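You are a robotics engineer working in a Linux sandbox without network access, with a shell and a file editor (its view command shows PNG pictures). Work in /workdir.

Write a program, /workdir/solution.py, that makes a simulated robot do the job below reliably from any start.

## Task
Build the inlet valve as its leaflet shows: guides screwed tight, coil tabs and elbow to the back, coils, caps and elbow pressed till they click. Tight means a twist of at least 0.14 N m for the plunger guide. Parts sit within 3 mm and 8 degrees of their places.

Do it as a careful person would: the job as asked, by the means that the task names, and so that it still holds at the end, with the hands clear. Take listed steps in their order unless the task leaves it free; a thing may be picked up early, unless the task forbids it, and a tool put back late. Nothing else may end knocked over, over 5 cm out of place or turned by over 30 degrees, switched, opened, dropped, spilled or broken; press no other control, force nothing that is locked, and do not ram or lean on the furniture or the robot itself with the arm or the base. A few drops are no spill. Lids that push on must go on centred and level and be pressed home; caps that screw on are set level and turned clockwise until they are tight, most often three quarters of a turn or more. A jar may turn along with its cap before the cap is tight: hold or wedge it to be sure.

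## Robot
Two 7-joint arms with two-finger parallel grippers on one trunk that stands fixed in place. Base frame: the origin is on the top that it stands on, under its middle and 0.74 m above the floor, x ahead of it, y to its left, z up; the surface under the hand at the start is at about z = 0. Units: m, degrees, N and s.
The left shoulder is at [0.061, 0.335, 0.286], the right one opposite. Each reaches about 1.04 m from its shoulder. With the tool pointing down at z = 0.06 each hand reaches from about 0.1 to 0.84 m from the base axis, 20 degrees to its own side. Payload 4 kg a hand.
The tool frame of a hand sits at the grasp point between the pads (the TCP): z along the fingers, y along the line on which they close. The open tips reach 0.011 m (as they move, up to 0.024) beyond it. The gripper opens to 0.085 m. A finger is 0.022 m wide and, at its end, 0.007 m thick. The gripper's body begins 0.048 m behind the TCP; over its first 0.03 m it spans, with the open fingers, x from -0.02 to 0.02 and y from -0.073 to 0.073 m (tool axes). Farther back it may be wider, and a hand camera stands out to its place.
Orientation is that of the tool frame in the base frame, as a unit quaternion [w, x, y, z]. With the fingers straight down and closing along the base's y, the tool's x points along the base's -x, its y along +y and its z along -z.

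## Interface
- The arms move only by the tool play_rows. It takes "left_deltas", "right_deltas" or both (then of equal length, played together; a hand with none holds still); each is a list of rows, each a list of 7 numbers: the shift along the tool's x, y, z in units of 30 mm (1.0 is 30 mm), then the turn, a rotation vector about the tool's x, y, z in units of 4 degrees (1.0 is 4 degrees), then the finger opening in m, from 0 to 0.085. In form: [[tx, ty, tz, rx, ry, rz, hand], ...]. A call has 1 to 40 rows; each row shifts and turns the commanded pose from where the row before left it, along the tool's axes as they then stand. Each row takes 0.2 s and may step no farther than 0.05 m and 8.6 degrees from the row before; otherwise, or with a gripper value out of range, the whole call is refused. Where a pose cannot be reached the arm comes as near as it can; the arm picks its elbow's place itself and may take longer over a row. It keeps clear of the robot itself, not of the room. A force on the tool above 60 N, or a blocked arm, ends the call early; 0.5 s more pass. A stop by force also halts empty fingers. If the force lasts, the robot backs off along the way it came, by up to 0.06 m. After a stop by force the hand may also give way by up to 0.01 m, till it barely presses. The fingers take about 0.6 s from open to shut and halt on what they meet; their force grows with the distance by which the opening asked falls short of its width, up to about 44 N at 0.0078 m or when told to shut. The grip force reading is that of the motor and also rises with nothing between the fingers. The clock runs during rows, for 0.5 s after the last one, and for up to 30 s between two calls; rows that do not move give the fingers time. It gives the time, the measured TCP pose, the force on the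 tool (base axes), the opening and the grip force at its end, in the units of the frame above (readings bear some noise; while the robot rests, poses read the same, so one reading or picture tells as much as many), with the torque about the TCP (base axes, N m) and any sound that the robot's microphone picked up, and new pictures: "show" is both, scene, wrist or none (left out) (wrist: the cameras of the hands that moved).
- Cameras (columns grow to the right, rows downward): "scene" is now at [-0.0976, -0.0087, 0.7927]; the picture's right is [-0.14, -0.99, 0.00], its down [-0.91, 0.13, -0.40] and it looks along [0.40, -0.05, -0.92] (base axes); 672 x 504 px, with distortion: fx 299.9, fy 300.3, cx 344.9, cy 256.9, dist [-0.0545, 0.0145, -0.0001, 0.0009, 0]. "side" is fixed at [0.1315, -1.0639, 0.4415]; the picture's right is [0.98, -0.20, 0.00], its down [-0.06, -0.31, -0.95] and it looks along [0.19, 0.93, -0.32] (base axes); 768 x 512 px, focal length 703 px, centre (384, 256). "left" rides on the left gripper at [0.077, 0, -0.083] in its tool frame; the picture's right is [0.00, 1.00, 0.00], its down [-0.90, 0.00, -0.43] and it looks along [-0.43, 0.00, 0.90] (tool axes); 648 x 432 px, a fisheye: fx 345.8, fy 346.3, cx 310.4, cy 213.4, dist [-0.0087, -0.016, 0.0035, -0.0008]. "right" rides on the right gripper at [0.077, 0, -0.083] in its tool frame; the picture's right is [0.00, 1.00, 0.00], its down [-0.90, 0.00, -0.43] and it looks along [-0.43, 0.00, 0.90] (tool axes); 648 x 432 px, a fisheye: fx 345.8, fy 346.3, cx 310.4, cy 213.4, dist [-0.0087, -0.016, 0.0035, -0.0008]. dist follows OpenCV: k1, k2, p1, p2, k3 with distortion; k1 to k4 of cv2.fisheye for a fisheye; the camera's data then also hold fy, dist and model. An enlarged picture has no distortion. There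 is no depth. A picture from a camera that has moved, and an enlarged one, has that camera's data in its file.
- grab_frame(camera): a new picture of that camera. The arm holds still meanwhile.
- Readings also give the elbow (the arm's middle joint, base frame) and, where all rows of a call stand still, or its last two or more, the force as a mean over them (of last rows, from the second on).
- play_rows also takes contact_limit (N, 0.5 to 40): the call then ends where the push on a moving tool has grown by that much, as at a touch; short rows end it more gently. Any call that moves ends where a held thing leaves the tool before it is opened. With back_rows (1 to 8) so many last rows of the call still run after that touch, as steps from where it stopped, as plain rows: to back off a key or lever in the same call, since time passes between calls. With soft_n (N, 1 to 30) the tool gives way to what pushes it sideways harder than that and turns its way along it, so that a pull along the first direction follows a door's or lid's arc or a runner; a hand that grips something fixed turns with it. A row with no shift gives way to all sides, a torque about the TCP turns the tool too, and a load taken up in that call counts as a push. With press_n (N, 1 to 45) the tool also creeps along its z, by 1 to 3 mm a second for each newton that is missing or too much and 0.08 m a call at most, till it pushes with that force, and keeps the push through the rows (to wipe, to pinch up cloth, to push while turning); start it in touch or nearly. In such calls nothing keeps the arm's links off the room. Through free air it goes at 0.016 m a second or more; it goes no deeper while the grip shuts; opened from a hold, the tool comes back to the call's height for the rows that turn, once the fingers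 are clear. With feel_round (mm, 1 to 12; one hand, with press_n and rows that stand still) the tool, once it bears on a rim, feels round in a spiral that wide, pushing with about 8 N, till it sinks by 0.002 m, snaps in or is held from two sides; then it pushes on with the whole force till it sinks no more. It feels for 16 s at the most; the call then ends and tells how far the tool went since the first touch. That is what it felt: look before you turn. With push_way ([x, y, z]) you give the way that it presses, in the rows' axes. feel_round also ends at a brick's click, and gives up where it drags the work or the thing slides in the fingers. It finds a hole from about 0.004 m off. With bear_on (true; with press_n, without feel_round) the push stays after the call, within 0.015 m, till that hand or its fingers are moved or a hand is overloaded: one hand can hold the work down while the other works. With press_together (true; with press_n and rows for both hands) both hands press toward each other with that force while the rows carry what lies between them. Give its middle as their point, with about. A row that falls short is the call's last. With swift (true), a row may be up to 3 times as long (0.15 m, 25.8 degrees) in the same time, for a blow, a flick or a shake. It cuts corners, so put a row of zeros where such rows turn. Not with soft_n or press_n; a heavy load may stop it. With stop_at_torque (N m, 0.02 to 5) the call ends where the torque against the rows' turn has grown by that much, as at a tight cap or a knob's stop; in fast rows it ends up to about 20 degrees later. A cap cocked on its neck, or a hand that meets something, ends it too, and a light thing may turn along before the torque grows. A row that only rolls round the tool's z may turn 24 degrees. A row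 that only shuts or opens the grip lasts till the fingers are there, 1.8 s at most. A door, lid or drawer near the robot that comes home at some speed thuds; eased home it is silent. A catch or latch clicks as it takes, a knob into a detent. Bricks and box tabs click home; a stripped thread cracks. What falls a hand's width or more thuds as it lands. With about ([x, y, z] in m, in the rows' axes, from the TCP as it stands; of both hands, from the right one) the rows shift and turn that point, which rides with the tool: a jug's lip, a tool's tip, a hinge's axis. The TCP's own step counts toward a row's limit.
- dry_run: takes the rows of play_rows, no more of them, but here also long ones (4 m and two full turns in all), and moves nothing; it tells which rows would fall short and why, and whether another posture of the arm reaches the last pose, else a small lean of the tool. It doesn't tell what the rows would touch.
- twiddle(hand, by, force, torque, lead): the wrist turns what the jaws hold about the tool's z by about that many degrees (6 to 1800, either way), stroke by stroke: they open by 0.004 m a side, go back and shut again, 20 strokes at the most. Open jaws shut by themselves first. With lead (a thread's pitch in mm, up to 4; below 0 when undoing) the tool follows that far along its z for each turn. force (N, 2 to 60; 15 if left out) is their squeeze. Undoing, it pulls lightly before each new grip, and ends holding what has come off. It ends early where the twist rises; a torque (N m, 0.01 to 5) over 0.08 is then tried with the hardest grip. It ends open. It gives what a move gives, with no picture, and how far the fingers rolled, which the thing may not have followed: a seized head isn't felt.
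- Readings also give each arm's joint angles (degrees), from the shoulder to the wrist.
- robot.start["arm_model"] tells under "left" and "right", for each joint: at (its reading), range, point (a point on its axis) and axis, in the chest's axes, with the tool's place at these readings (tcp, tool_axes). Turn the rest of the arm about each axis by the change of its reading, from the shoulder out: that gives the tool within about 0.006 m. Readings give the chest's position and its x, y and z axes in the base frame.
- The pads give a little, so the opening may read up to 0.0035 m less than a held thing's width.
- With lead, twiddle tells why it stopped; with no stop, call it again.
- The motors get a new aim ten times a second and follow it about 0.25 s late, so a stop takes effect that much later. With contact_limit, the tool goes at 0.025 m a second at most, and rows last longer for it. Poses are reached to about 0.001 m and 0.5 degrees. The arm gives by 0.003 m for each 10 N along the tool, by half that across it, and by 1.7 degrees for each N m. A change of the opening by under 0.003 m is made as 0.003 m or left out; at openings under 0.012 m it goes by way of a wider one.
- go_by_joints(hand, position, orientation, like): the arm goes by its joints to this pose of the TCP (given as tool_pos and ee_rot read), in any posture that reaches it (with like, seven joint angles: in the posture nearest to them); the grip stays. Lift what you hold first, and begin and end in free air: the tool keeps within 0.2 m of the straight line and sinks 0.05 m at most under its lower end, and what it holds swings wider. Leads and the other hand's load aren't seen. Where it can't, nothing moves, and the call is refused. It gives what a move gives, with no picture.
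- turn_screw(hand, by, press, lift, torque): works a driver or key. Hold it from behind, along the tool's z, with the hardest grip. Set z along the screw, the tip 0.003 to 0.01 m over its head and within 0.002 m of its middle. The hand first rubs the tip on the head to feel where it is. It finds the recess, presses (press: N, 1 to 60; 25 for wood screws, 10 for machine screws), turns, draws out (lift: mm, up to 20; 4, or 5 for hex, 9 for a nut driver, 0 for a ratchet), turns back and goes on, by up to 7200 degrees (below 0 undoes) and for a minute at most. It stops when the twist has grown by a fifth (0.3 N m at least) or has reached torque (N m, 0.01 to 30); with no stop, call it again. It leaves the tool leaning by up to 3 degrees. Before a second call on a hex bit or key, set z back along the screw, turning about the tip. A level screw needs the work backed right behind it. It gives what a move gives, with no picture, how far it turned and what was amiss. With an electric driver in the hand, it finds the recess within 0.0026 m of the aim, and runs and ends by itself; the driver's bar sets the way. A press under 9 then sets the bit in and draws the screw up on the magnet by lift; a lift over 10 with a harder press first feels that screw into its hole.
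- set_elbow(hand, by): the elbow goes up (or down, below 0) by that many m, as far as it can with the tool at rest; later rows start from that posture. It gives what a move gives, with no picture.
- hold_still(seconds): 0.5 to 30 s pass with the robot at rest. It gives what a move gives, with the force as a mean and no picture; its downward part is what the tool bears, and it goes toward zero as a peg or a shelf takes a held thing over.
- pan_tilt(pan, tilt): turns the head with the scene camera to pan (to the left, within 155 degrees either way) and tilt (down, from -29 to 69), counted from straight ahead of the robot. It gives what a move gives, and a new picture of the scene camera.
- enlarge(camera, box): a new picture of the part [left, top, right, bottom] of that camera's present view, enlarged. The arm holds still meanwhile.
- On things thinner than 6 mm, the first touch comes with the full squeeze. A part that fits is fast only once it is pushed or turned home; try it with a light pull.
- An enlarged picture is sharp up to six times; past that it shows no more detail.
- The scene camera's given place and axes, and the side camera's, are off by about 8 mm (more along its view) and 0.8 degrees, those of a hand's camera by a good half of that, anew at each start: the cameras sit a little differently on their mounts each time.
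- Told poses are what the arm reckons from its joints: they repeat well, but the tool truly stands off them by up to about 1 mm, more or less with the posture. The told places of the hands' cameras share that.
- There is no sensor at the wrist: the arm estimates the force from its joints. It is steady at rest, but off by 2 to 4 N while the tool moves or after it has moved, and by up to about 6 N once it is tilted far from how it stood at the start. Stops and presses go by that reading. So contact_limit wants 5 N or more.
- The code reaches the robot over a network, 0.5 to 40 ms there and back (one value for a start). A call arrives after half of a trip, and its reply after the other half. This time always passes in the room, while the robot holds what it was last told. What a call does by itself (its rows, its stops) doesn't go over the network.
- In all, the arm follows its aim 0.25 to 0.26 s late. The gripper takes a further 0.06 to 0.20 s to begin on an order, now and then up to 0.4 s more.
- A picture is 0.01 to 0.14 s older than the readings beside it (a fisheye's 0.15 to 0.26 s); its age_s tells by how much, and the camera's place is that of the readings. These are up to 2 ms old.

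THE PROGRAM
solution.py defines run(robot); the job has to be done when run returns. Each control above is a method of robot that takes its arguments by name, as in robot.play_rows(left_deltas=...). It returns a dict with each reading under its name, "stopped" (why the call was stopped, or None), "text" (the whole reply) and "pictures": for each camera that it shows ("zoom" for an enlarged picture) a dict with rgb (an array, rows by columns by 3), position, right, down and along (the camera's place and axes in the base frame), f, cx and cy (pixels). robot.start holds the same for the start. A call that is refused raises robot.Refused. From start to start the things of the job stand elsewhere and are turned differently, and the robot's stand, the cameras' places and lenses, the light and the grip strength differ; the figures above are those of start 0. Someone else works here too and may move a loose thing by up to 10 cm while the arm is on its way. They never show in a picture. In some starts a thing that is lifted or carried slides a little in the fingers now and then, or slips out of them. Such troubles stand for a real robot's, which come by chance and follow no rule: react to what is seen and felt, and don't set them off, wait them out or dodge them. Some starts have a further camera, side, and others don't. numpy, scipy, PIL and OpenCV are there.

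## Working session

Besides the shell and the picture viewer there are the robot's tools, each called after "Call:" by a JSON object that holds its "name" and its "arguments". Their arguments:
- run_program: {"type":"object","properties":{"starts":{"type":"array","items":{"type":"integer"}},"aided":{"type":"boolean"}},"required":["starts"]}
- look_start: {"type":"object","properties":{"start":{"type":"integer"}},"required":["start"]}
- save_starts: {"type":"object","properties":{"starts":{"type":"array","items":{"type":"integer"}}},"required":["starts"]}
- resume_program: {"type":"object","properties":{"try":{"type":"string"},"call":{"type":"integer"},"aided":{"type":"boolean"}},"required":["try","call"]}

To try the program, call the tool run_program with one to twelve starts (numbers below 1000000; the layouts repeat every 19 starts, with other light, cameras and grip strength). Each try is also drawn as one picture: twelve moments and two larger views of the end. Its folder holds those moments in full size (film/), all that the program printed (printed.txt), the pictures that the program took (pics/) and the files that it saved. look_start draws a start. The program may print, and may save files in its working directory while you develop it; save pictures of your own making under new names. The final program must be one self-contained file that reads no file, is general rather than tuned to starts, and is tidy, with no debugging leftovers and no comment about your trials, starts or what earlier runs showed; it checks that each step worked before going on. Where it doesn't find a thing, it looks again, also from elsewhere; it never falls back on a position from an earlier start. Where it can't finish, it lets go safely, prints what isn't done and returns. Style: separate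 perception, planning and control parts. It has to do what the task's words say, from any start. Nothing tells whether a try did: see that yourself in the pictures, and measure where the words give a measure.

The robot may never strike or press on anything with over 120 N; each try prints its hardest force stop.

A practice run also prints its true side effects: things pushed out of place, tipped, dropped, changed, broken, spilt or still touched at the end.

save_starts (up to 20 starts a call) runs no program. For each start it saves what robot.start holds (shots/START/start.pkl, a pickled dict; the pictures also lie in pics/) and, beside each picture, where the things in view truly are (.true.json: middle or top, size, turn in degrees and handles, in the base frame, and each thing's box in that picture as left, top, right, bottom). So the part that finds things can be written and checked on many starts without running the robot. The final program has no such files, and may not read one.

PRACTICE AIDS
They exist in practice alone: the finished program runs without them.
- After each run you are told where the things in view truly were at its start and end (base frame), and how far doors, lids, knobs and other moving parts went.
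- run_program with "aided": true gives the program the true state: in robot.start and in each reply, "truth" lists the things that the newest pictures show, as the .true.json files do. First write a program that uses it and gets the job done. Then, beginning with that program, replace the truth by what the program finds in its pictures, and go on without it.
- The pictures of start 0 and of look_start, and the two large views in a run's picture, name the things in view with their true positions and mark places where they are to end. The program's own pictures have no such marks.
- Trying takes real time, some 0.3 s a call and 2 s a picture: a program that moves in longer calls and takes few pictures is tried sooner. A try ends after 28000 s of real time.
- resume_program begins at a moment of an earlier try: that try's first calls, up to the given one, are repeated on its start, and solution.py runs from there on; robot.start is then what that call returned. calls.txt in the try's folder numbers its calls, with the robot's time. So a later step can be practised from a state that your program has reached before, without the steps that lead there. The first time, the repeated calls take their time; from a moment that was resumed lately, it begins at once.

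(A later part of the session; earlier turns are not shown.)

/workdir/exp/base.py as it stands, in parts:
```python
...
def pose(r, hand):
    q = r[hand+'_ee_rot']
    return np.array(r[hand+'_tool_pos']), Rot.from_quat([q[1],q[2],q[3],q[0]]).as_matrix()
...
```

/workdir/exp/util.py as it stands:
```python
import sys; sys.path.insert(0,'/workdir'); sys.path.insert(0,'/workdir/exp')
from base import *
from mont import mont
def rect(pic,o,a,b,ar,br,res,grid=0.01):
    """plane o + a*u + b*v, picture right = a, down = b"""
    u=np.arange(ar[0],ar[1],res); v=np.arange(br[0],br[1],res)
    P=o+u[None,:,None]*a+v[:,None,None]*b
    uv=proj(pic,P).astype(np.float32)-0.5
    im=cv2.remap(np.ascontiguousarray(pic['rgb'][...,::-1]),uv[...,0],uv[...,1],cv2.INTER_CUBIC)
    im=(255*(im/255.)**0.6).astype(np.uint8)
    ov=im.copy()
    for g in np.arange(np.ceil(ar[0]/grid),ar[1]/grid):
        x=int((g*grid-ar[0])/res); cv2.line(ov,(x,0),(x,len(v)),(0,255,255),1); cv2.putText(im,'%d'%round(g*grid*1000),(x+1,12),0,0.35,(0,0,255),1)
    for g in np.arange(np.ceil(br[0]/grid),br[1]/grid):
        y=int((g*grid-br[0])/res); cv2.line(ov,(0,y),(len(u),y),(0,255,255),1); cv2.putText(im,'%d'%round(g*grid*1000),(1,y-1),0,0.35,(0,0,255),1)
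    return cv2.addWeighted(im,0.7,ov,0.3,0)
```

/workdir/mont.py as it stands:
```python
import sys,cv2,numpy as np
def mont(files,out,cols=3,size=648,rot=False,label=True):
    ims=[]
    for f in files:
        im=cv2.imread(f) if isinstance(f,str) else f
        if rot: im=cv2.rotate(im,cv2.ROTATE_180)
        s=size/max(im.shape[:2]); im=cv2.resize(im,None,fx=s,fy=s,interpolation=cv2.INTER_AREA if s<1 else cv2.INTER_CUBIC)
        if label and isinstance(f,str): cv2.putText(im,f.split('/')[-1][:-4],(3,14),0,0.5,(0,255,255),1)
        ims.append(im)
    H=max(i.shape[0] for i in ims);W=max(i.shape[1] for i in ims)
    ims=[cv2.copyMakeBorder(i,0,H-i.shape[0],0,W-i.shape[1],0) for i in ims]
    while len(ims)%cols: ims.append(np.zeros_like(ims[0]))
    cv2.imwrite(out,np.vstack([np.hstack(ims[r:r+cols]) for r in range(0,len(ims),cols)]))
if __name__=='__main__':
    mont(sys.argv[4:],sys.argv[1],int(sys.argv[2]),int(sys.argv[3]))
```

View /workdir/pics/a.png

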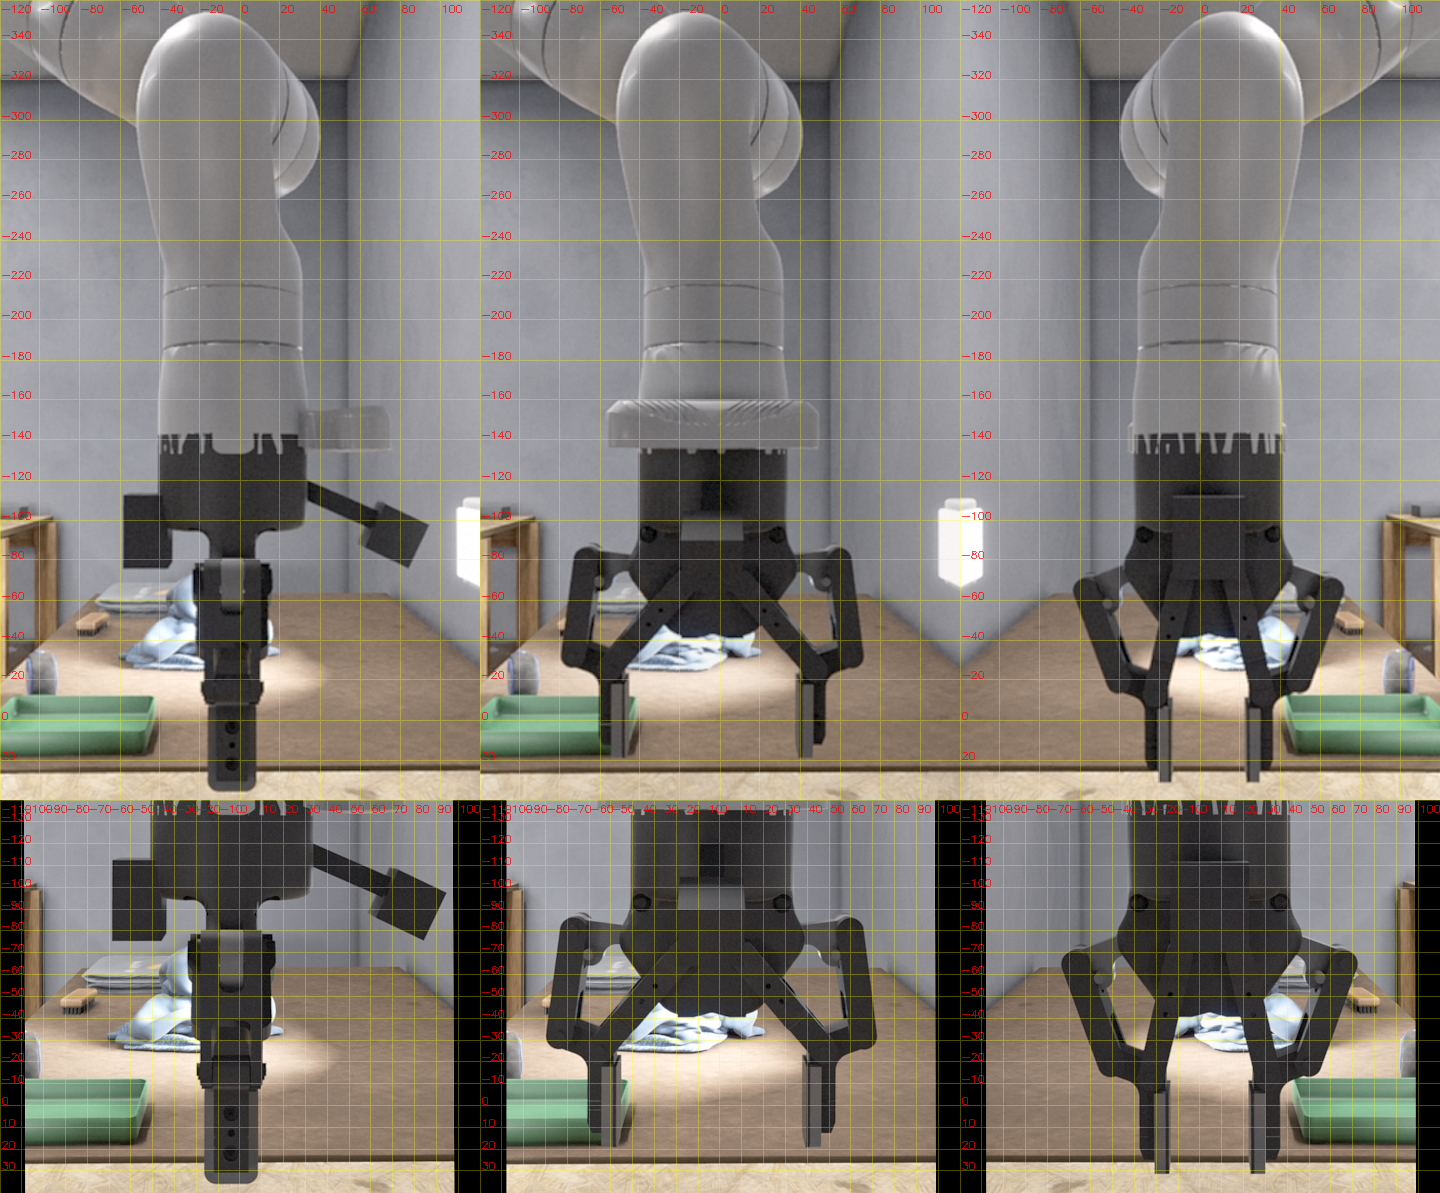

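View /workdir/pics/b.png

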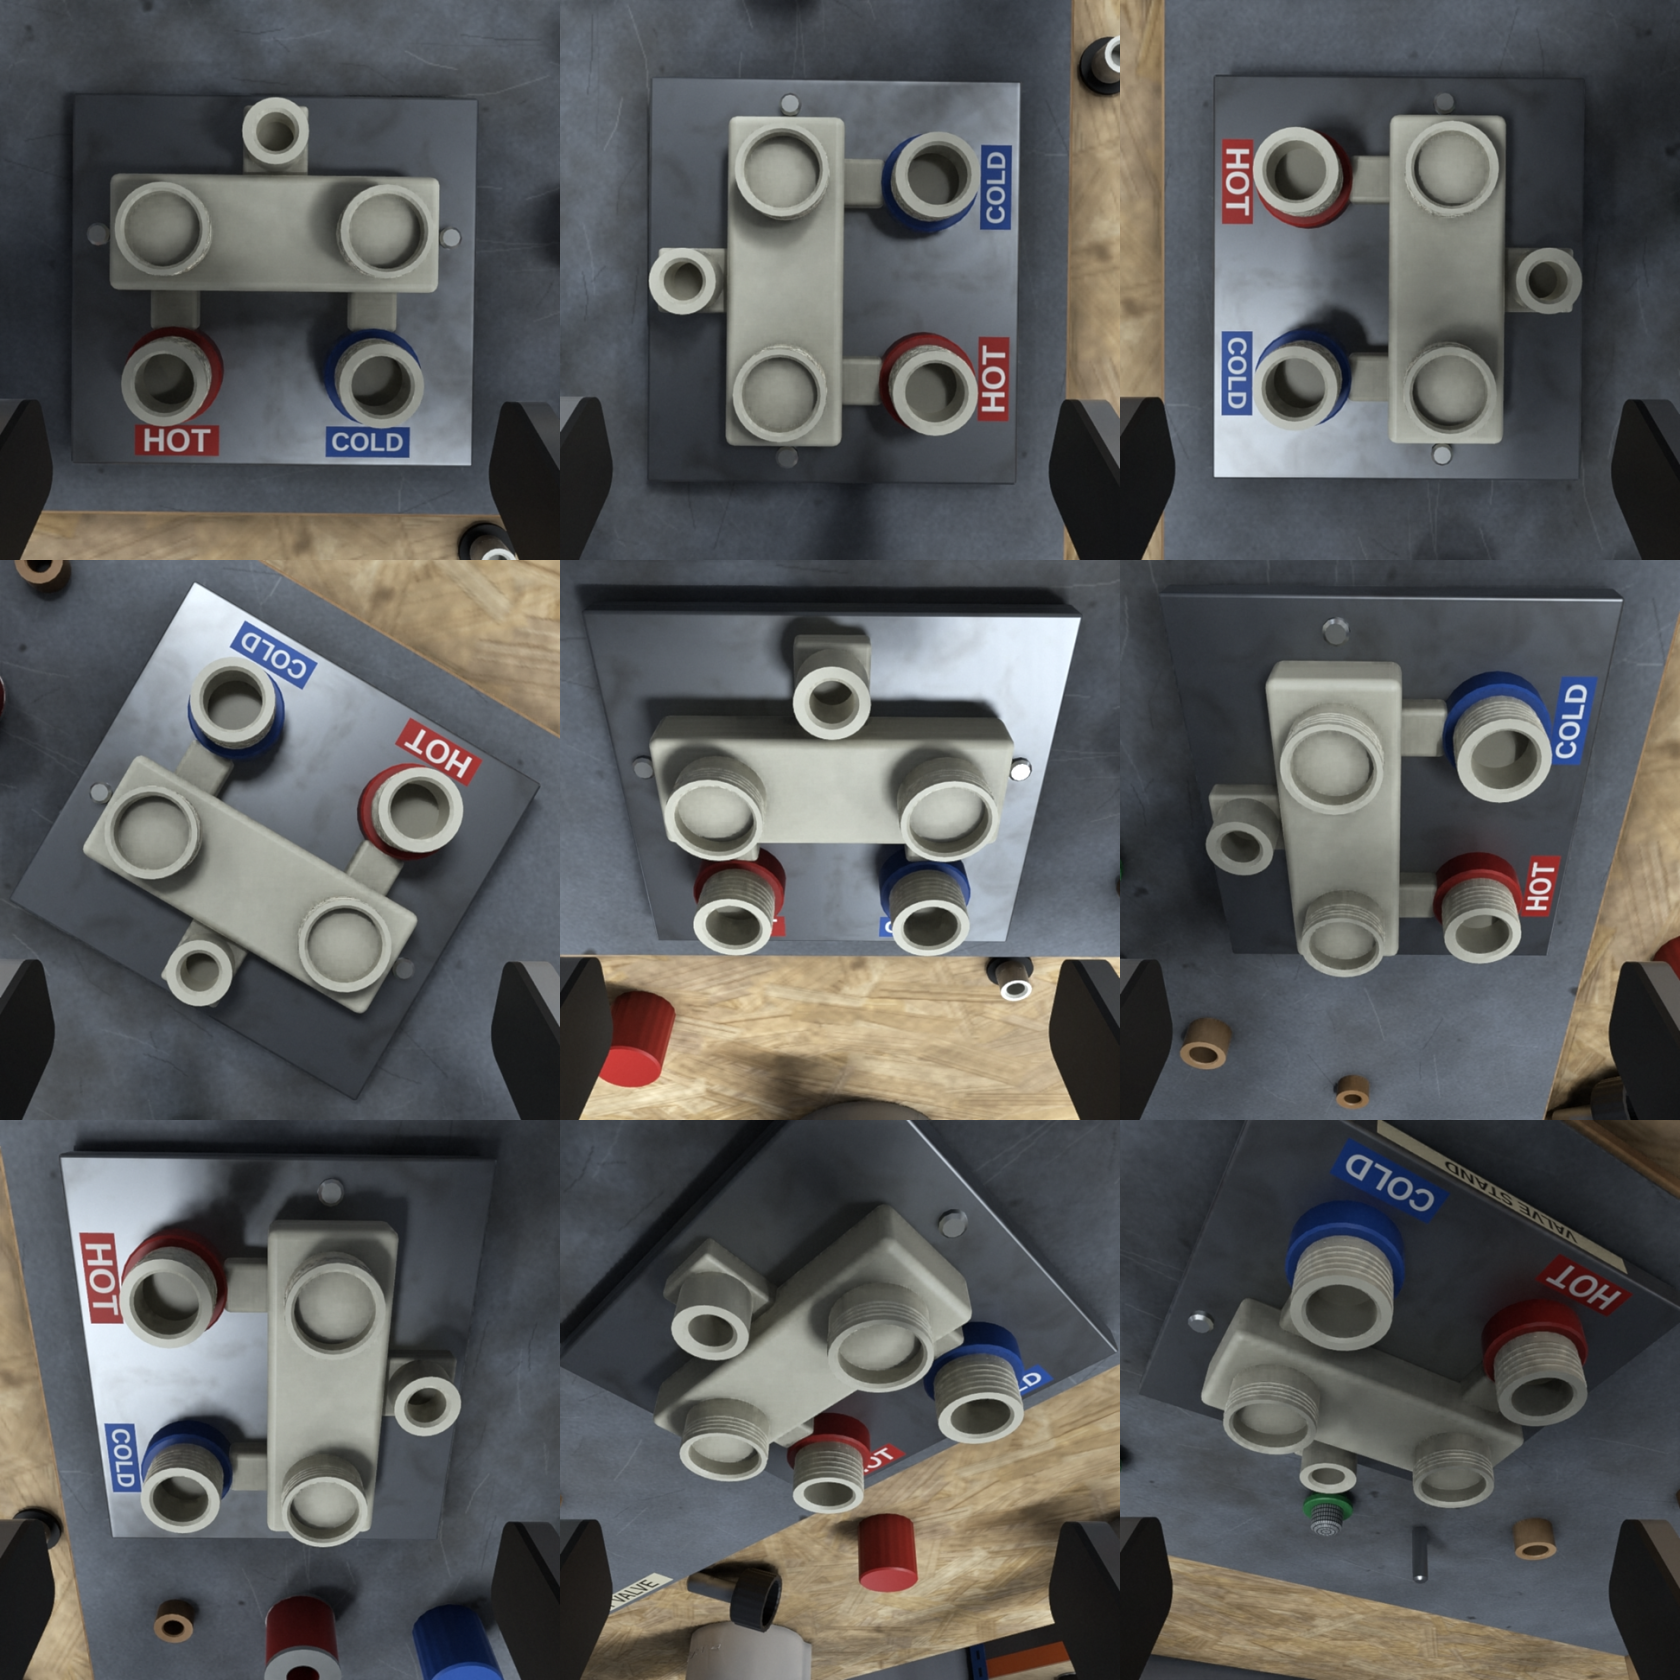

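```bash
cd /workdir
python3 - <<'E'
import sys; sys.path.insert(0,'exp')
from util import *
for run in ('006_start3','005_start0'):
  L=pickle.load(open(f'runs/{run}/log.pkl','rb'))
  for l in L[::2]:
    h=l['cam']
    if h not in('left','right'): continue
    p,R=pose(l['read'],h); c=l['pic']
    C=np.array([c['right'],c['down'],c['along']]).T
    print(h,R.T@(c['position']-p), Rot.from_matrix((R.T@C)@np.array([[0,1,0],[-0.9025,0,-0.4307],[-0.4307,0,0.9025]])).as_rotvec(degrees=True), c['f'],c['cx'],c['cy'],l['box'] if 0 else '')
for s in range(6):
    d=pickle.load(open(f'shots/{s}/start.pkl','rb'))
    for h in ('left','right'):
        p,R=pose(d,h); c=d['pictures'][h]; C=np.array([c['right'],c['down'],c['along']]).T
        print(s,h,R.T@(c['position']-p),Rot.from_matrix((R.T@C)@np.array([[0,1,0],[-0.9025,0,-0.4307],[-0.4307,0,0.9025]])).as_rotvec(degrees=True),c['f'],c['cx'],c['cy'],c['rgb'].shape)
    print(d['pictures']['scene']['position'],d['pictures']['scene']['f'],d['head pan, tilt'],list(d['pictures']))
E
```

```text
left [ 0.0773  0.0003 -0.0825] [-0.0184 -0.0077 -0.0279] 626.5 324.9 261.4 
left [ 0.0772  0.0003 -0.0824] [-0.0236 -0.0077 -0.0304] 626.5 324.9 261.4 
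left [ 0.0772  0.0003 -0.0824] [-0.0184 -0.0077 -0.0279] 626.5 324.9 261.4 
left [ 0.0772  0.0003 -0.0824] [-0.0184 -0.002  -0.0279] 1903.4 325.9 832.4 
left [ 0.0772  0.0003 -0.0824] [-0.0184 -0.002  -0.0279] 1903.4 325.9 832.4 
left [ 0.0772  0.0003 -0.0824] [-0.0184 -0.002  -0.0279] 1903.4 325.9 832.4 
left [ 0.0772  0.0003 -0.0824] [-0.0184 -0.002  -0.0279] 1903.4 325.9 832.4 
right [ 0.0764 -0.0014 -0.0844] [-0.0234 -0.0243  0.0137] 706.8 322.3 322.3 
right [ 0.0762 -0.0002 -0.0843] [-0.1126 -0.0365 -0.0328] 706.8 324.8 324.9 
right [ 0.076  -0.0013 -0.0841] [-0.0283  0.0328  0.0474] 706.8 322.3 324.9 
right [ 0.0769 -0.0012 -0.084 ] [0.0581 0.0819 0.0186] 706.8 322.3 324.9 
left [ 0.0761  0.0002 -0.083 ] [ 0.0272 -0.0092 -0.0815] 507.5 324.7 419.9 
left [ 0.0759  0.0002 -0.0831] [ 0.0245 -0.0129 -0.0699] 507.5 324.7 419.9 
left [ 0.0759  0.0002 -0.0831] [ 0.0297 -0.0129 -0.0699] 1267.9 325.5 920.9 
left [ 0.076   0.0002 -0.083 ] [ 0.0284 -0.0129 -0.0737] 1267.9 325.5 920.9 
left [ 0.0759  0.0002 -0.0831] [ 0.0284 -0.0129 -0.0737] 1267.9 325.5 920.9 
left [ 0.0759  0.0002 -0.0831] [ 0.0284 -0.0129 -0.0737] 1267.9 325.5 920.9 
left [ 0.076   0.0002 -0.083 ] [ 0.0284 -0.0129 -0.0737] 1267.9 325.5 920.9 
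left [ 0.076   0.0002 -0.083 ] [ 0.0271 -0.0129 -0.0711] 1267.9 325.5 920.9 
left [ 0.0759  0.0002 -0.0831] [ 0.0284 -0.0129 -0.0737] 1267.9 325.5 920.9 
left [ 0.0759  0.0002 -0.0831] [ 0.0245 -0.0129 -0.0699] 1267.9 325.5 920.9 
0 left [ 0.0767  0.0005 -0.0822] [ 0.0209  0.1146 -0.0517] 345.8 310.4 213.4 (432, 648, 3)
0 right [ 0.0776 -0.0001 -0.0842] [-0.0032  0.089  -0.0676] 345.8 310.4 213.4 (432, 648, 3)
[-0.0976 -0.0087  0.7927] 299.9 [-7.9, 66.5] ['scene', 'right', 'left', 'side']
1 left [ 0.0768  0.0002 -0.0827] [0.1288 0.0052 0.0448] 345.8 310.4 213.4 (432, 648, 3)
1 right [ 0.0766  0.0011 -0.0837] [0.1619 0.0557 0.097 ] 345.8 310.4 213.4 (432, 648, 3)
[-0.0936 -0.0065  0.7956] 309.2 [-5.6, 63.8] ['scene', 'right', 'left', 'side']
2 left [ 0.0765 -0.     -0.0827] [-0.0011  0.0436 -0.0003] 345.8 310.4 213.4 (432, 648, 3)
2 right [ 0.0762  0.0007 -0.0836] [ 0.0188  0.0256 -0.0223] 345.8 310.4 213.4 (432, 648, 3)
[-0.0933 -0.      0.7956] 368.9 [0.0, 63.9] ['scene', 'right', 'left', 'side']
3 left [ 0.0764 -0.0006 -0.0826] [-0.0685  0.0558 -0.0458] 345.8 310.4 213.4 (432, 648, 3)
3 right [ 0.0757  0.0008 -0.0841] [ 0.0045  0.0634 -0.0404] 345.8 310.4 213.4 (432, 648, 3)
[-0.1005 -0.005   0.7902] 291.7 [-4.8, 68.8] ['scene', 'right', 'left', 'side']
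4 left [ 0.0769 -0.0002 -0.0827] [ 0.06    0.0052 -0.0791] 345.8 310.4 213.4 (432, 648, 3)
4 right [ 0.0759 -0.0006 -0.0835] [ 0.0398 -0.0384 -0.0843] 345.8 310.4 213.4 (432, 648, 3)
[-0.1064 -0.0263  0.7902] 300.2 [-26.2, 68.8] ['scene', 'right', 'left', 'side']
5 left [ 0.0767  0.     -0.0824] [-0.0598  0.0651 -0.0145] 345.8 310.4 213.4 (432, 648, 3)
5 right [ 0.077   0.0012 -0.0837] [-0.0749  0.0641 -0.0158] 345.8 310.4 213.4 (432, 648, 3)
[-0.092  -0.0034  0.7969] 308.4 [-2.9, 62.8] ['scene', 'right', 'left', 'side']
```

```bash
cd /workdir; cat > src/a_geometry.py <<'E'
# ======================================================================================
# Geometry: rigid frames (4 x 4 matrices, metres) and the solids that models are made of
# ======================================================================================

MM = 0.001
UP = np.array([0.0, 0.0, 1.0])


def unit(v):
    v = np.asarray(v, float)
    return v / np.maximum(np.linalg.norm(v, axis=-1, keepdims=True), 1e-12)


def frame(rotation=None, position=(0.0, 0.0, 0.0)):
    result = np.eye(4)
    if rotation is not None:
        result[:3, :3] = rotation
    result[:3, 3] = position
    return result


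def shift(x=0.0, y=0.0, z=0.0):
    return frame(None, (x, y, z))


def turn(axis, degrees):
    """A turn about 'x', 'y', 'z' or a vector."""
    axis = np.eye(3)["xyz".index(axis)] if isinstance(axis, str) else unit(axis)
    return frame(Rotation.from_rotvec(axis * np.radians(degrees)).as_matrix())


def turn_onto(a, b):
    """The shortest turn that takes direction a to direction b."""
    axis = np.cross(a, b)
    if np.linalg.norm(axis) < 1e-9:
        axis = np.cross(a, (0.3, 0.5, 0.8))
    return turn(axis, angle_between(a, b))


def angle_between(a, b):
    return np.degrees(np.arccos(np.clip(np.sum(unit(a) * unit(b), axis=-1), -1.0, 1.0)))


def inverse(pose):
    return frame(pose[:3, :3].T, -pose[:3, :3].T @ pose[:3, 3])


def carry(pose, points):
    """Points taken through one frame, or through each of a stack of frames."""
    moved = points @ np.swapaxes(pose[..., :3, :3], -1, -2)
    return moved + (pose[:3, 3] if pose.ndim == 2 else pose[..., None, :3, 3])


def small_move(vector):
    """The frame for three shifts and a rotation vector."""
    return frame(Rotation.from_rotvec(vector[3:]).as_matrix(), vector[:3])


def move_between(a, b):
    """The shifts and the rotation vector that lead from frame a to frame b, in a's axes."""
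    step = inverse(a) @ b
    return np.concatenate([step[:3, 3], Rotation.from_matrix(step[:3, :3]).as_rotvec()])


def spaced(low, high, step):
    """The middles of equal cells, none longer than step, between two values."""
    count = max(1, int(np.ceil(abs(high - low) / step)))
    return low + (np.arange(count) + 0.5) * (high - low) / count


class Turned:
    """A solid of revolution about the z axis of its place.

    The outline is a closed loop of (radius, height, paint) in mm. It runs outward along the
    bottom and up the outside; each paint is that of the stretch which starts at its corner.
    """

    CELL = 0.1 * MM

    def __init__(self, outline, place=None):
        self.corners = np.array([c[:2] for c in outline], float) * MM
        self.paints = [c[2] for c in outline]
        self.place = np.eye(4) if place is None else place
        self.from_owner = inverse(self.place)
        self.floor = self.corners[:, 1].min() - 2 * MM
        loop = np.vstack([self.corners, self.corners * (-1, 1)]) - (0.0, self.floor)
        middle = int((loop[:, 0].max() + 2 * MM) / self.CELL)
        mask = np.zeros((int((loop[:, 1].max() + 2 * MM) / self.CELL), 2 * middle + 1), np.uint8)
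        for half in np.split(loop, 2):
            cv2.fillPoly(mask, [np.rint(half / self.CELL + (middle, 0)).astype(np.int32)], 1)
        field = cv2.distanceTransform(1 - mask, cv2.DIST_L2, 5) - cv2.distanceTransform(mask, cv2.DIST_L2, 5)
        self.field = field[:, middle:] * self.CELL

    def stretches(self):
        for i, paint in enumerate(self.paints):
            a, b = self.corners[i], self.corners[(i + 1) % len(self.paints)]
            if max(a[0], b[0]) > 0:
                yield a, b, unit((b[1] - a[1], a[0] - b[0])), paint

    def distance(self, points):
        local = carry(self.from_owner, points)
        row = (local[..., 2] - self.floor) / self.CELL
        column = np.hypot(local[..., 0], local[..., 1]) / self.CELL
        rows, columns = self.field.shape
        near_row, near_column = np.clip(row, 0, rows - 1), np.minimum(column, columns - 1)
        beyond = np.hypot(row - near_row, column - near_column) * self.CELL
        return self.field[(near_row + 0.5).astype(int), (near_column + 0.5).astype(int)] + beyond

    def lines(self, eye, step):
        """Points, with directions, on the creases and on the outline as seen from the eye."""
        eye = carry(self.from_owner, eye)
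        points, directions = [], []
        for radius, height in self.corners[self.corners[:, 0] > 0]:
            around = spaced(0, 2 * np.pi, step / radius)
            c, s = np.cos(around), np.sin(around)
            points.append(np.stack([radius * c, radius * s, np.full_like(c, height)], 1))
            directions.append(np.stack([-s, c, 0 * c], 1))
        for a, b, normal, _ in self.stretches():
            reach = normal[0] * np.hypot(eye[0], eye[1])
            offset = normal[0] * a[0] + normal[1] * (a[1] - eye[2])
            if normal[0] < 0.1 or abs(offset) >= reach:
                continue
            along = a + spaced(0, 1, step / np.linalg.norm(b - a))[:, None] * (b - a)
            for side in (-1, 1):
                around = np.arctan2(eye[1], eye[0]) + side * np.arccos(offset / reach)
                lift = np.array([[np.cos(around), np.sin(around), 0], [0, 0, 1]])
                points.append(along @ lift)
                directions.append(np.tile(unit((b - a) @ lift), (len(along), 1)))
        return carry(self.place, np.vstack(points)), np.vstack(directions) @ self.place[:3, :3].T

    def skin(self, step):
        """Patches of the surface: (points, normals scaled by their area, paint)."""
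        for a, b, normal, paint in self.stretches():
            length = np.linalg.norm(b - a)
            shares = spaced(0, 1, step / length)
            for radius, height in a + shares[:, None] * (b - a):
                around = spaced(0, 2 * np.pi, step / radius) + height / step
                c, s, one = np.cos(around), np.sin(around), np.ones(len(around))
                area = length / len(shares) * 2 * np.pi * radius / len(around)
                points = np.stack([radius * c, radius * s, height * one], 1)
                normals = np.stack([normal[0] * c, normal[0] * s, normal[1] * one], 1)
                yield carry(self.place, points), area * normals @ self.place[:3, :3].T, paint


class Block:
    """A box between two corners (mm), with its edges rounded by a radius."""

    def __init__(self, low, high, paint="plain", rounding=0.0):
        low, high = np.array(low, float) * MM, np.array(high, float) * MM
        self.middle, self.half = (low + high) / 2, np.abs(high - low) / 2
        self.paint, self.rounding = paint, rounding * MM

    def distance(self, points):
        out = np.abs(points - self.middle) - self.half + self.rounding
        return np.linalg.norm(np.maximum(out, 0), axis=-1) + np.minimum(out.max(-1), 0) - self.rounding

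    def lines(self, eye, step):
        points, directions = [np.zeros((0, 3))], [np.zeros((0, 3))]
        core = self.half - self.rounding
        for axis, first, second in itertools.product(range(3), (-1, 1), (-1, 1)):
            direction, corner = np.eye(3)[axis], np.roll((0, first, second), axis)
            anchor = self.middle + corner * core
            bulge = unit(np.cross(direction, eye - anchor))
            bulge *= 1 if bulge @ corner > 0 else -1
            if np.any(bulge * corner < 0):
                if self.rounding > 1 * MM:
                    continue
                bulge = unit(corner)
            along = spaced(-core[axis], core[axis], step)
            points.append(anchor + self.rounding * bulge + along[:, None] * direction)
            directions.append(np.tile(direction, (len(along), 1)))
        return np.vstack(points), np.vstack(directions)

    def skin(self, step):
        for axis, side in itertools.product(range(3), (-1, 1)):
            ranges = [spaced(-h, h, step) for h in self.half]
            ranges[axis] = [side * self.half[axis]]
            points = np.array(list(itertools.product(*ranges))) + self.middle
            area = 4 * np.prod(self.half) / self.half[axis] / len(points)
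            yield points, np.tile(side * area * np.eye(3)[axis], (len(points), 1)), self.paint


class Model:
    """A rigid thing made of solids."""

    def __init__(self, solids, step=1.5 * MM):
        self.solids, self.step = solids, step

    def distance(self, points):
        return np.min([solid.distance(points) for solid in self.solids], axis=0)

    def hides(self, points, eye):
        """Whether this thing stands between each point and the eye (both in its own frame)."""
        rays = unit(eye - points)
        travelled = np.full(len(points), 0.6 * MM)
        hidden = np.zeros(len(points), bool)
        going = np.arange(len(points))
        for _ in range(40):
            gap = self.distance(points[going] + travelled[going, None] * rays[going])
            hidden[going] = gap < -0.2 * MM
            travelled[going] += np.maximum(gap, 0.7 * MM)
            going = going[~hidden[going] & (travelled[going] < 0.09)]
            if not len(going):
                break
        return hidden

    def lines(self, eye):
        """The points of its edges that can be seen from the eye, with their directions."""
        found = [solid.lines(eye, self.step) for solid in self.solids]
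        points, directions = (np.vstack(column) for column in zip(*found))
        seen = ~self.hides(points, eye)
        return points[seen], directions[seen]

    @functools.lru_cache(maxsize=None)
    def skin(self, step):
        """Points, area-scaled normals and paints of the outer surface."""
        patches = [patch for solid in self.solids for patch in solid.skin(step)]
        points, normals = (np.vstack([patch[i] for patch in patches]) for i in (0, 1))
        paints = np.concatenate([[patch[2]] * len(patch[0]) for patch in patches])
        outside = self.distance(points + 0.4 * MM * unit(normals)) > 0.1 * MM
        return points[outside], normals[outside], paints[outside]
E
cat > src/0_head.py <<'E'
import functools
import itertools

import cv2
import numpy as np
from scipy import ndimage
from scipy.spatial.transform import Rotation


E
python3 - <<'E'
import sys; sys.path.insert(0,'exp')
from util import *
L=[l for l in pickle.load(open('runs/006_start3/log.pkl','rb')) if l['tag'][0]=='valve']
c=np.array([0.271,0.02,0.011])
ims=[rect(L[i]['pic'],c+[0,0,z],np.array([0,-1,0]),np.array([-1,0,0]),(-0.08,0.08),(-0.08,0.08),0.00025) for i,z in((0,0.046),(4,0.046),(0,0.008),(4,0.008))]
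mont(ims,'pics/a.png',2,640)
E
```

```text
(no output)
```

View /workdir/pics/a.png

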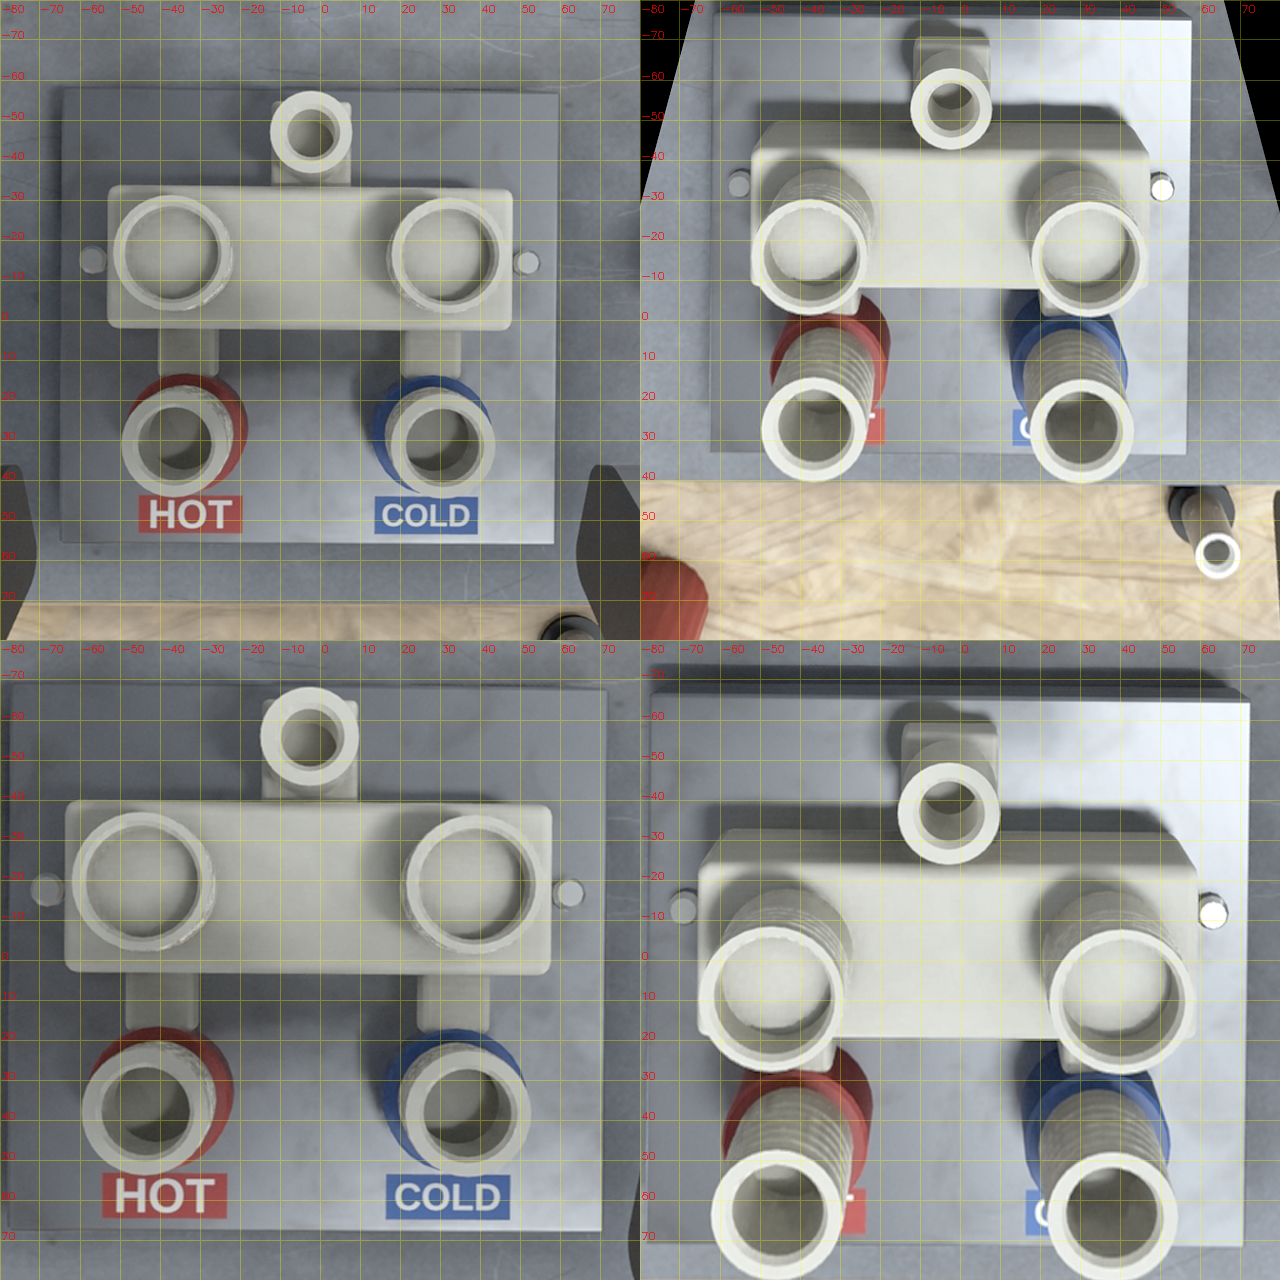

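```bash
cd /workdir; cat > src/c_views.py <<'E'
# ======================================================================================
# Perception: pictures, and fitting models to the edges in them
# ======================================================================================

class View:
    """An undistorted picture with the pose of its camera (x right, y down, z along the view)."""

    def __init__(self, picture, mounting=None, blinds=()):
        self.rgb = np.asarray(picture["rgb"])
        self.focal = float(picture["f"])
        self.centre = np.array([picture["cx"], picture["cy"]]) - 0.5
        axes = np.array([picture["right"], picture["down"], picture["along"]], float).T
        self.told = frame(Rotation.from_matrix(axes).as_matrix(), picture["position"])
        self.pose = self.told if mounting is None else self.told @ mounting
        self.size = np.array(self.rgb.shape[1::-1])
        self.blinds = list(blinds)      # (model, pose): things that may stand in the way

    def pixels(self, in_camera):
        return self.focal * in_camera[..., :2] / np.maximum(in_camera[..., 2:], 1e-3) + self.centre

    def project(self, points):
        return self.pixels(carry(inverse(self.pose), np.asarray(points)))

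    def rays(self, pixels):
        flat = (np.asarray(pixels, float) - self.centre) / self.focal
        return unit(np.concatenate([flat, np.ones_like(flat[..., :1])], -1) @ self.pose[:3, :3].T)

    def at_height(self, pixels, height):
        rays = self.rays(pixels)
        return self.pose[:3, 3] + rays * (height - self.pose[2, 3]) / np.minimum(rays[..., 2:], -1e-3)

    def within(self, pixels, margin=0):
        return np.all((pixels >= margin) & (pixels <= self.size - 1 - margin), axis=-1)

    def unblocked(self, points):
        """Whether each point lies in the picture with no known thing before it."""
        clear = self.within(self.project(points), 3)
        eye = self.pose[:3, 3]
        for model, pose in self.blinds:
            local = inverse(pose)
            clear[clear] = ~model.hides(carry(local, points[clear]), carry(local, eye))
        return clear

    @functools.lru_cache(maxsize=12)
    def slopes(self, blur):
        """Colour gradients (x then y) of a picture with its shadows lifted, and their noise."""
        tones = cv2.GaussianBlur(np.log(self.rgb.astype(np.float32) + 25), (0, 0), blur)
        slopes = [cv2.Sobel(tones, -1, *order, scale=blur / 8) for order in ((1, 0), (0, 1))]
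        return slopes, float(np.percentile(np.linalg.norm(slopes[0][::4, ::4], axis=-1), 30))

    def edges_across(self, pixels, normals, reach):
        """Offsets (px) and strengths (0 to 1) of the edges that cross each search line."""
        step = max(1.0, reach / 8)
        (slope_x, slope_y), noise = self.slopes(2 ** (round(2 * np.log2(step)) / 2) * 1.1)
        count = int(np.ceil(reach / step)) + 1
        offsets = np.arange(-count, count + 1) * step
        spots = (pixels[:, None] + offsets[:, None] * normals[:, None]).astype(np.float32)
        gx, gy = (cv2.remap(g, spots, None, cv2.INTER_LINEAR) for g in (slope_x, slope_y))
        nx, ny = normals[:, None, :1], normals[:, None, 1:]
        across, along = np.linalg.norm(gx * nx + gy * ny, axis=-1), np.linalg.norm(gy * nx - gx * ny, axis=-1)
        before, here, after = across[:, :-2], across[:, 1:-1], across[:, 2:]
        peak = (here > before) & (here >= after)
        fine = 0.5 * (before - after) / np.minimum(before - 2 * here + after, -1e-9)
        power = np.maximum(here - 1.5 * along[:, 1:-1], 0) ** 2 * peak
        return offsets[1:-1] + step * fine * peak, power / (power + (0.012 + 3 * noise) ** 2)


class Sighting:
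    """The visible edge points of a model at some pose, and the picture's edges near them."""

    def __init__(self, view, model, in_camera, reach):
        points, directions = model.lines(inverse(in_camera)[:3, 3])
        seen = view.unblocked(carry(view.pose @ in_camera, points))
        self.view, self.points, self.share_seen = view, points[seen], seen.mean() if len(seen) else 0.0
        spots = carry(in_camera, self.points)
        self.pixels = view.pixels(spots)
        run = view.pixels(carry(in_camera, self.points + 1e-4 * directions[seen])) - self.pixels
        self.scale = view.focal / max(np.median(spots[:, 2]) if len(spots) else 1.0, 0.02)
        self.normals = unit(run[:, ::-1] * (1, -1))
        self.lengths = np.minimum(np.linalg.norm(run, axis=1) / (1e-4 * self.scale), 1.0)
        self.offsets = self.strengths = np.zeros((0, 1))
        if len(spots):
            self.offsets, self.strengths = view.edges_across(self.pixels, self.normals, max(reach * self.scale, 3))

    def moved(self, in_camera):
        """How far (px) each edge point goes across its edge when the model takes another pose."""
        return np.sum((self.view.pixels(carry(in_camera, self.points)) - self.pixels) * self.normals, axis=1)

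    def match(self, moved, spread):
        """For each edge point: the way (px) to the picture's edges, and how sure that is."""
        gaps = self.offsets - moved[:, None]
        weights = self.strengths * np.exp(-0.5 * (gaps / max(spread * self.scale, 0.8)) ** 2)
        total = weights.sum(1)
        return (weights * gaps).sum(1) / (total + 1e-9), self.lengths * np.minimum(total, 1.0)


def fit_edges(subjects, poses_for, loose, reaches, start=None):
    """Finds the unknowns that lay models' edges on their pictures' edges.

    subjects is a list of (view, model); poses_for(unknowns) gives each model's pose in its
    camera; loose tells how far each unknown may be expected to stray from zero; reaches are
    the ever shorter distances over which edges are sought. Returns the unknowns and, for each
    subject, the share of its edges that the picture bears out.
    """
    loose = np.asarray(loose, float)
    unknowns = np.zeros(len(loose)) if start is None else np.array(start, float)
    for reach in reaches:
        poses = poses_for(unknowns)
        sightings = [Sighting(view, model, pose, reach) for (view, model), pose in zip(subjects, poses)]
        nudged = [poses_for(unknowns + 1e-5 * axis) for axis in np.eye(len(loose))]
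        slopes = [np.stack([s.moved(other[i]) for other in nudged], 1) / 1e-5 for i, s in enumerate(sightings)]
        change = np.zeros(len(loose))
        for spread in reach * np.array([0.6, 0.6, 0.5, 0.4, 0.3, 0.3]):
            normal, pull = np.diag(loose ** -2.0), -(unknowns + change) / loose ** 2
            for sighting, slope in zip(sightings, slopes):
                gaps, weights = sighting.match(slope @ change, spread)
                weights = weights / max(3 * spread * sighting.scale, 2.0) ** 2
                normal = normal + slope.T @ (slope * weights[:, None])
                pull = pull + slope.T @ (weights * gaps)
            change += 1.3 * np.linalg.solve(normal, pull)
        unknowns = unknowns + change
    support = [s.match(slope @ change, 0.25 * MM)[1].sum() / max(s.lengths.sum(), 20.0)
               for s, slope in zip(sightings, slopes)]
    return unknowns, np.array(support)
E
cat > exp/shapefit.py <<'E'
import sys; sys.path.insert(0,'/workdir/exp')
from util import *
for f in ('0_head','a_geometry','c_views'): exec(open(f'/workdir/src/{f}.py').read())
from scipy.spatial import cKDTree
def draw(view,model,in_cam,scale=1,col=(0,255,0),im=None):
    if im is None:
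        im=cv2.resize(np.ascontiguousarray(view.rgb[...,::-1]),None,fx=scale,fy=scale,interpolation=cv2.INTER_CUBIC); im=(255*(im/255.)**0.7).astype(np.uint8)
    s=Sighting(view,model,in_cam,0.001)
    w=s.match(np.zeros(len(s.points)),0.00025)[1]/np.maximum(s.lengths,1e-6)
    for u,k in zip(s.pixels,w): cv2.circle(im,tuple(np.rint(((u+0.5)*scale-0.5)*16).astype(int)),14,col if k>0.4 else (255,0,255),-1,cv2.LINE_AA,4)
    return im
def shape_fit(views,build,params,free,poses_for,loose,x,reaches,sig=1.5):
    """jointly fits shape params (dict, mm) and pose unknowns"""
    params=dict(params); loose=np.array(loose,float); p0=dict(params)
    for reach in reaches:
        m=build(params); poses=poses_for(x); alt=[build({**params,k:params[k]+0.2}) for k in free]
        nud=[poses_for(x+1e-5*a) for a in np.eye(len(x))]
        S=[];J=[]
        for i,v in enumerate(views):
            s=Sighting(v,m,poses[i],reach); eye=inverse(poses[i])[:3,3]
            cols=[s.moved(o[i])/1e-5 for o in nud]
            for a in alt:
                P,D=(np.vstack(c) for c in zip(*[so.lines(eye,a.step) for so in a.solids]))
                P0,D0=(np.vstack(c) for c in zip(*[so.lines(eye,m.step) for so in m.solids]))
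                j0=cKDTree(P0).query(s.points)[1]
                if len(P)==len(P0): Q=P[j0]; d=D[j0]
                else:
                    j=cKDTree(np.hstack([P,0.003*np.abs(D)])).query(np.hstack([s.points,0.003*np.abs(D0[j0])]))[1]; Q=P[j]; d=D[j]
                e=Q-s.points; d=unit(d+D0[j0]*np.sign(np.sum(d*D0[j0],1))[:,None]); e-=d*np.sum(e*d,1)[:,None]; e[np.linalg.norm(e,axis=1)>0.0005]=0
                cols.append(np.sum((v.pixels(carry(poses[i],s.points+e))-s.pixels)*s.normals,1)/0.2)
            S.append(s);J.append(np.stack(cols,1))
        lo=np.r_[loose,[sig]*len(free)]; cur=np.r_[x,[params[k]-p0[k] for k in free]]; ch=np.zeros(len(lo))
        for sp in reach*np.array([0.6,0.6,0.5,0.4,0.3,0.3]):
            N=np.diag(lo**-2.);g=-(cur+ch)/lo**2
            for s,j in zip(S,J):
                gap,w=s.match(j@ch,sp); w=w/max(3*sp*s.scale,2)**2; N=N+j.T@(j*w[:,None]); g=g+j.T@(w*gap)
            ch+=1.3*np.linalg.solve(N,g)
        x=x+ch[:len(x)]
        for k,c in zip(free,ch[len(x):]): params[k]+=c
    sd=np.sqrt(np.diag(np.linalg.inv(N)))[len(x):]
    print({k:'%.2f(%.2f)'%(params[k],s) for k,s in zip(free,sd)})
    return params,x
E
cat > exp/valvefit.py <<'E'
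from shapefit import *
L=[l for l in pickle.load(open('/workdir/runs/006_start3/log.pkl','rb')) if l['tag'][0]=='valve']
views=[View(l['pic']) for l in L]
def tube(ro,ri,z0,zf,z1,x,y): return Turned([(0,z0,'w'),(ro,z0,'w'),(ro,z1,'w'),(ri,z1,'w'),(ri,zf,'w'),(0,zf,'w')],shift(x*MM,y*MM))
def build(p):
    s=[Block((-66,-72,0),(66,72,p['plate']))]
    s+=[Block((p['bx0'],-p['by'],p['plate']),(p['bx1'],p['by'],p['bz']),rounding=2)]
    for y in(-p['y'],p['y']):
        s+=[tube(p['sro'],p['sri'],p['bz'],p['sf'],p['sz'],p['sx'],y),tube(p['iro'],p['iri'],p['cz'],p['if'],p['iz'],p['ix'],y),
            Turned([(0,p['plate'],'w'),(p['cr'],p['plate'],'w'),(p['cr'],p['cz'],'w'),(0,p['cz'],'w')],shift(p['ix']*MM,y*MM))]
        s+=[Block((p['ix']+14,y-8,p['plate']),(p['bx0']+3,y+8,p['az']),rounding=1.5)]
    s+=[tube(p['oro'],p['ori'],p['az'],p['of'],p['oz'],p['ox'],0),Block((p['bx1']-3,-11,p['plate']),(p['ox']+10,11,p['az']),rounding=1.5)]
    return Model(s,2*MM)
P=dict(plate=8,bx0=-2,bx1=38,by=55,bz=30,y=35,sro=14.3,sri=12,sf=38,sz=46,sx=18,iro=13.2,iri=9.3,iz=42,ix=-32,cr=17,cz=18,az=22,oro=10.3,ori=6.4,oz=37,ox=50)
P['if']=26;P['of']=24
V0=shift(0.271,0.02,0.011)
# per view free pose first
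poses=[]
for v in views:
    T=inverse(v.pose)@V0
    x,sup=fit_edges([(v,build(P))],lambda x:[T@small_move(x)],[.005]*3+[.01]*3,[.008,.006,.004,.002,.001]); print(x,sup); poses.append(T@small_move(x))
pf=lambda x:[T@small_move(x[6*i:6*i+6]) for i,T in enumerate(poses)]
P,x=shape_fit(views,build,P,list(P),pf,([.003]*3+[.02]*3)*len(views),np.zeros(6*len(views)),[.004,.003,.003,.002,.002,.0015,.001,.001,.0007],sig=3)
poses=pf(x); pickle.dump((P,poses),open('/workdir/exp/valve.pkl','wb'))
mont([draw(views[i],build(P),poses[i]) for i in(0,4,5,6,7,8)],'/workdir/pics/a.png',3,648)
E
cd exp; time python3 valvefit.py
```

```text
[ 0.0003  0.0032  0.0066  0.0056 -0.0184 -0.0065] [0.3727]
[ 0.0028  0.0021  0.0061 -0.0042 -0.0206 -0.0087] [0.4041]
[ 0.0001  0.0011  0.0063  0.0015 -0.0124 -0.0078] [0.3965]
[ 0.0023 -0.0001  0.005  -0.0068 -0.0124 -0.0082] [0.4062]
[ 0.0022  0.003   0.0066 -0.0033 -0.0019 -0.0105] [0.3444]
[ 0.0025  0.0047 -0.0012  0.0141  0.0029 -0.0049] [0.2713]
[-0.002  -0.0001  0.0005 -0.0016  0.007  -0.004 ] [0.3103]
[ 0.0018  0.0039  0.0005  0.0056 -0.0028 -0.0089] [0.2577]
[ 0.0043 -0.0002 -0.0004 -0.0006 -0.0108 -0.0086] [0.301]
{'plate': '12.43(0.18)', 'bx0': '-3.16(0.06)', 'bx1': '35.17(0.06)', 'by': '54.49(0.05)', 'bz': '31.20(0.21)', 'y': '34.38(0.02)', 'sro': '13.01(0.05)', 'sri': '13.09(0.03)', 'sf': '38.62(0.21)', 'sz': '44.09(0.20)', 'sx': '17.57(0.06)', 'iro': '13.42(0.02)', 'iri': '9.34(0.03)', 'iz': '39.67(0.19)', 'ix': '-32.53(0.05)', 'cr': '16.63(0.03)', 'cz': '23.16(0.20)', 'az': '22.42(0.26)', 'oro': '10.74(0.04)', 'ori': '6.14(0.07)', 'oz': '35.64(0.21)', 'ox': '48.49(0.06)', 'if': '26.14(0.27)', 'of': '22.03(0.46)'}
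real	0m21.244s
user	0m22.306s
sys	0m0.180s
```

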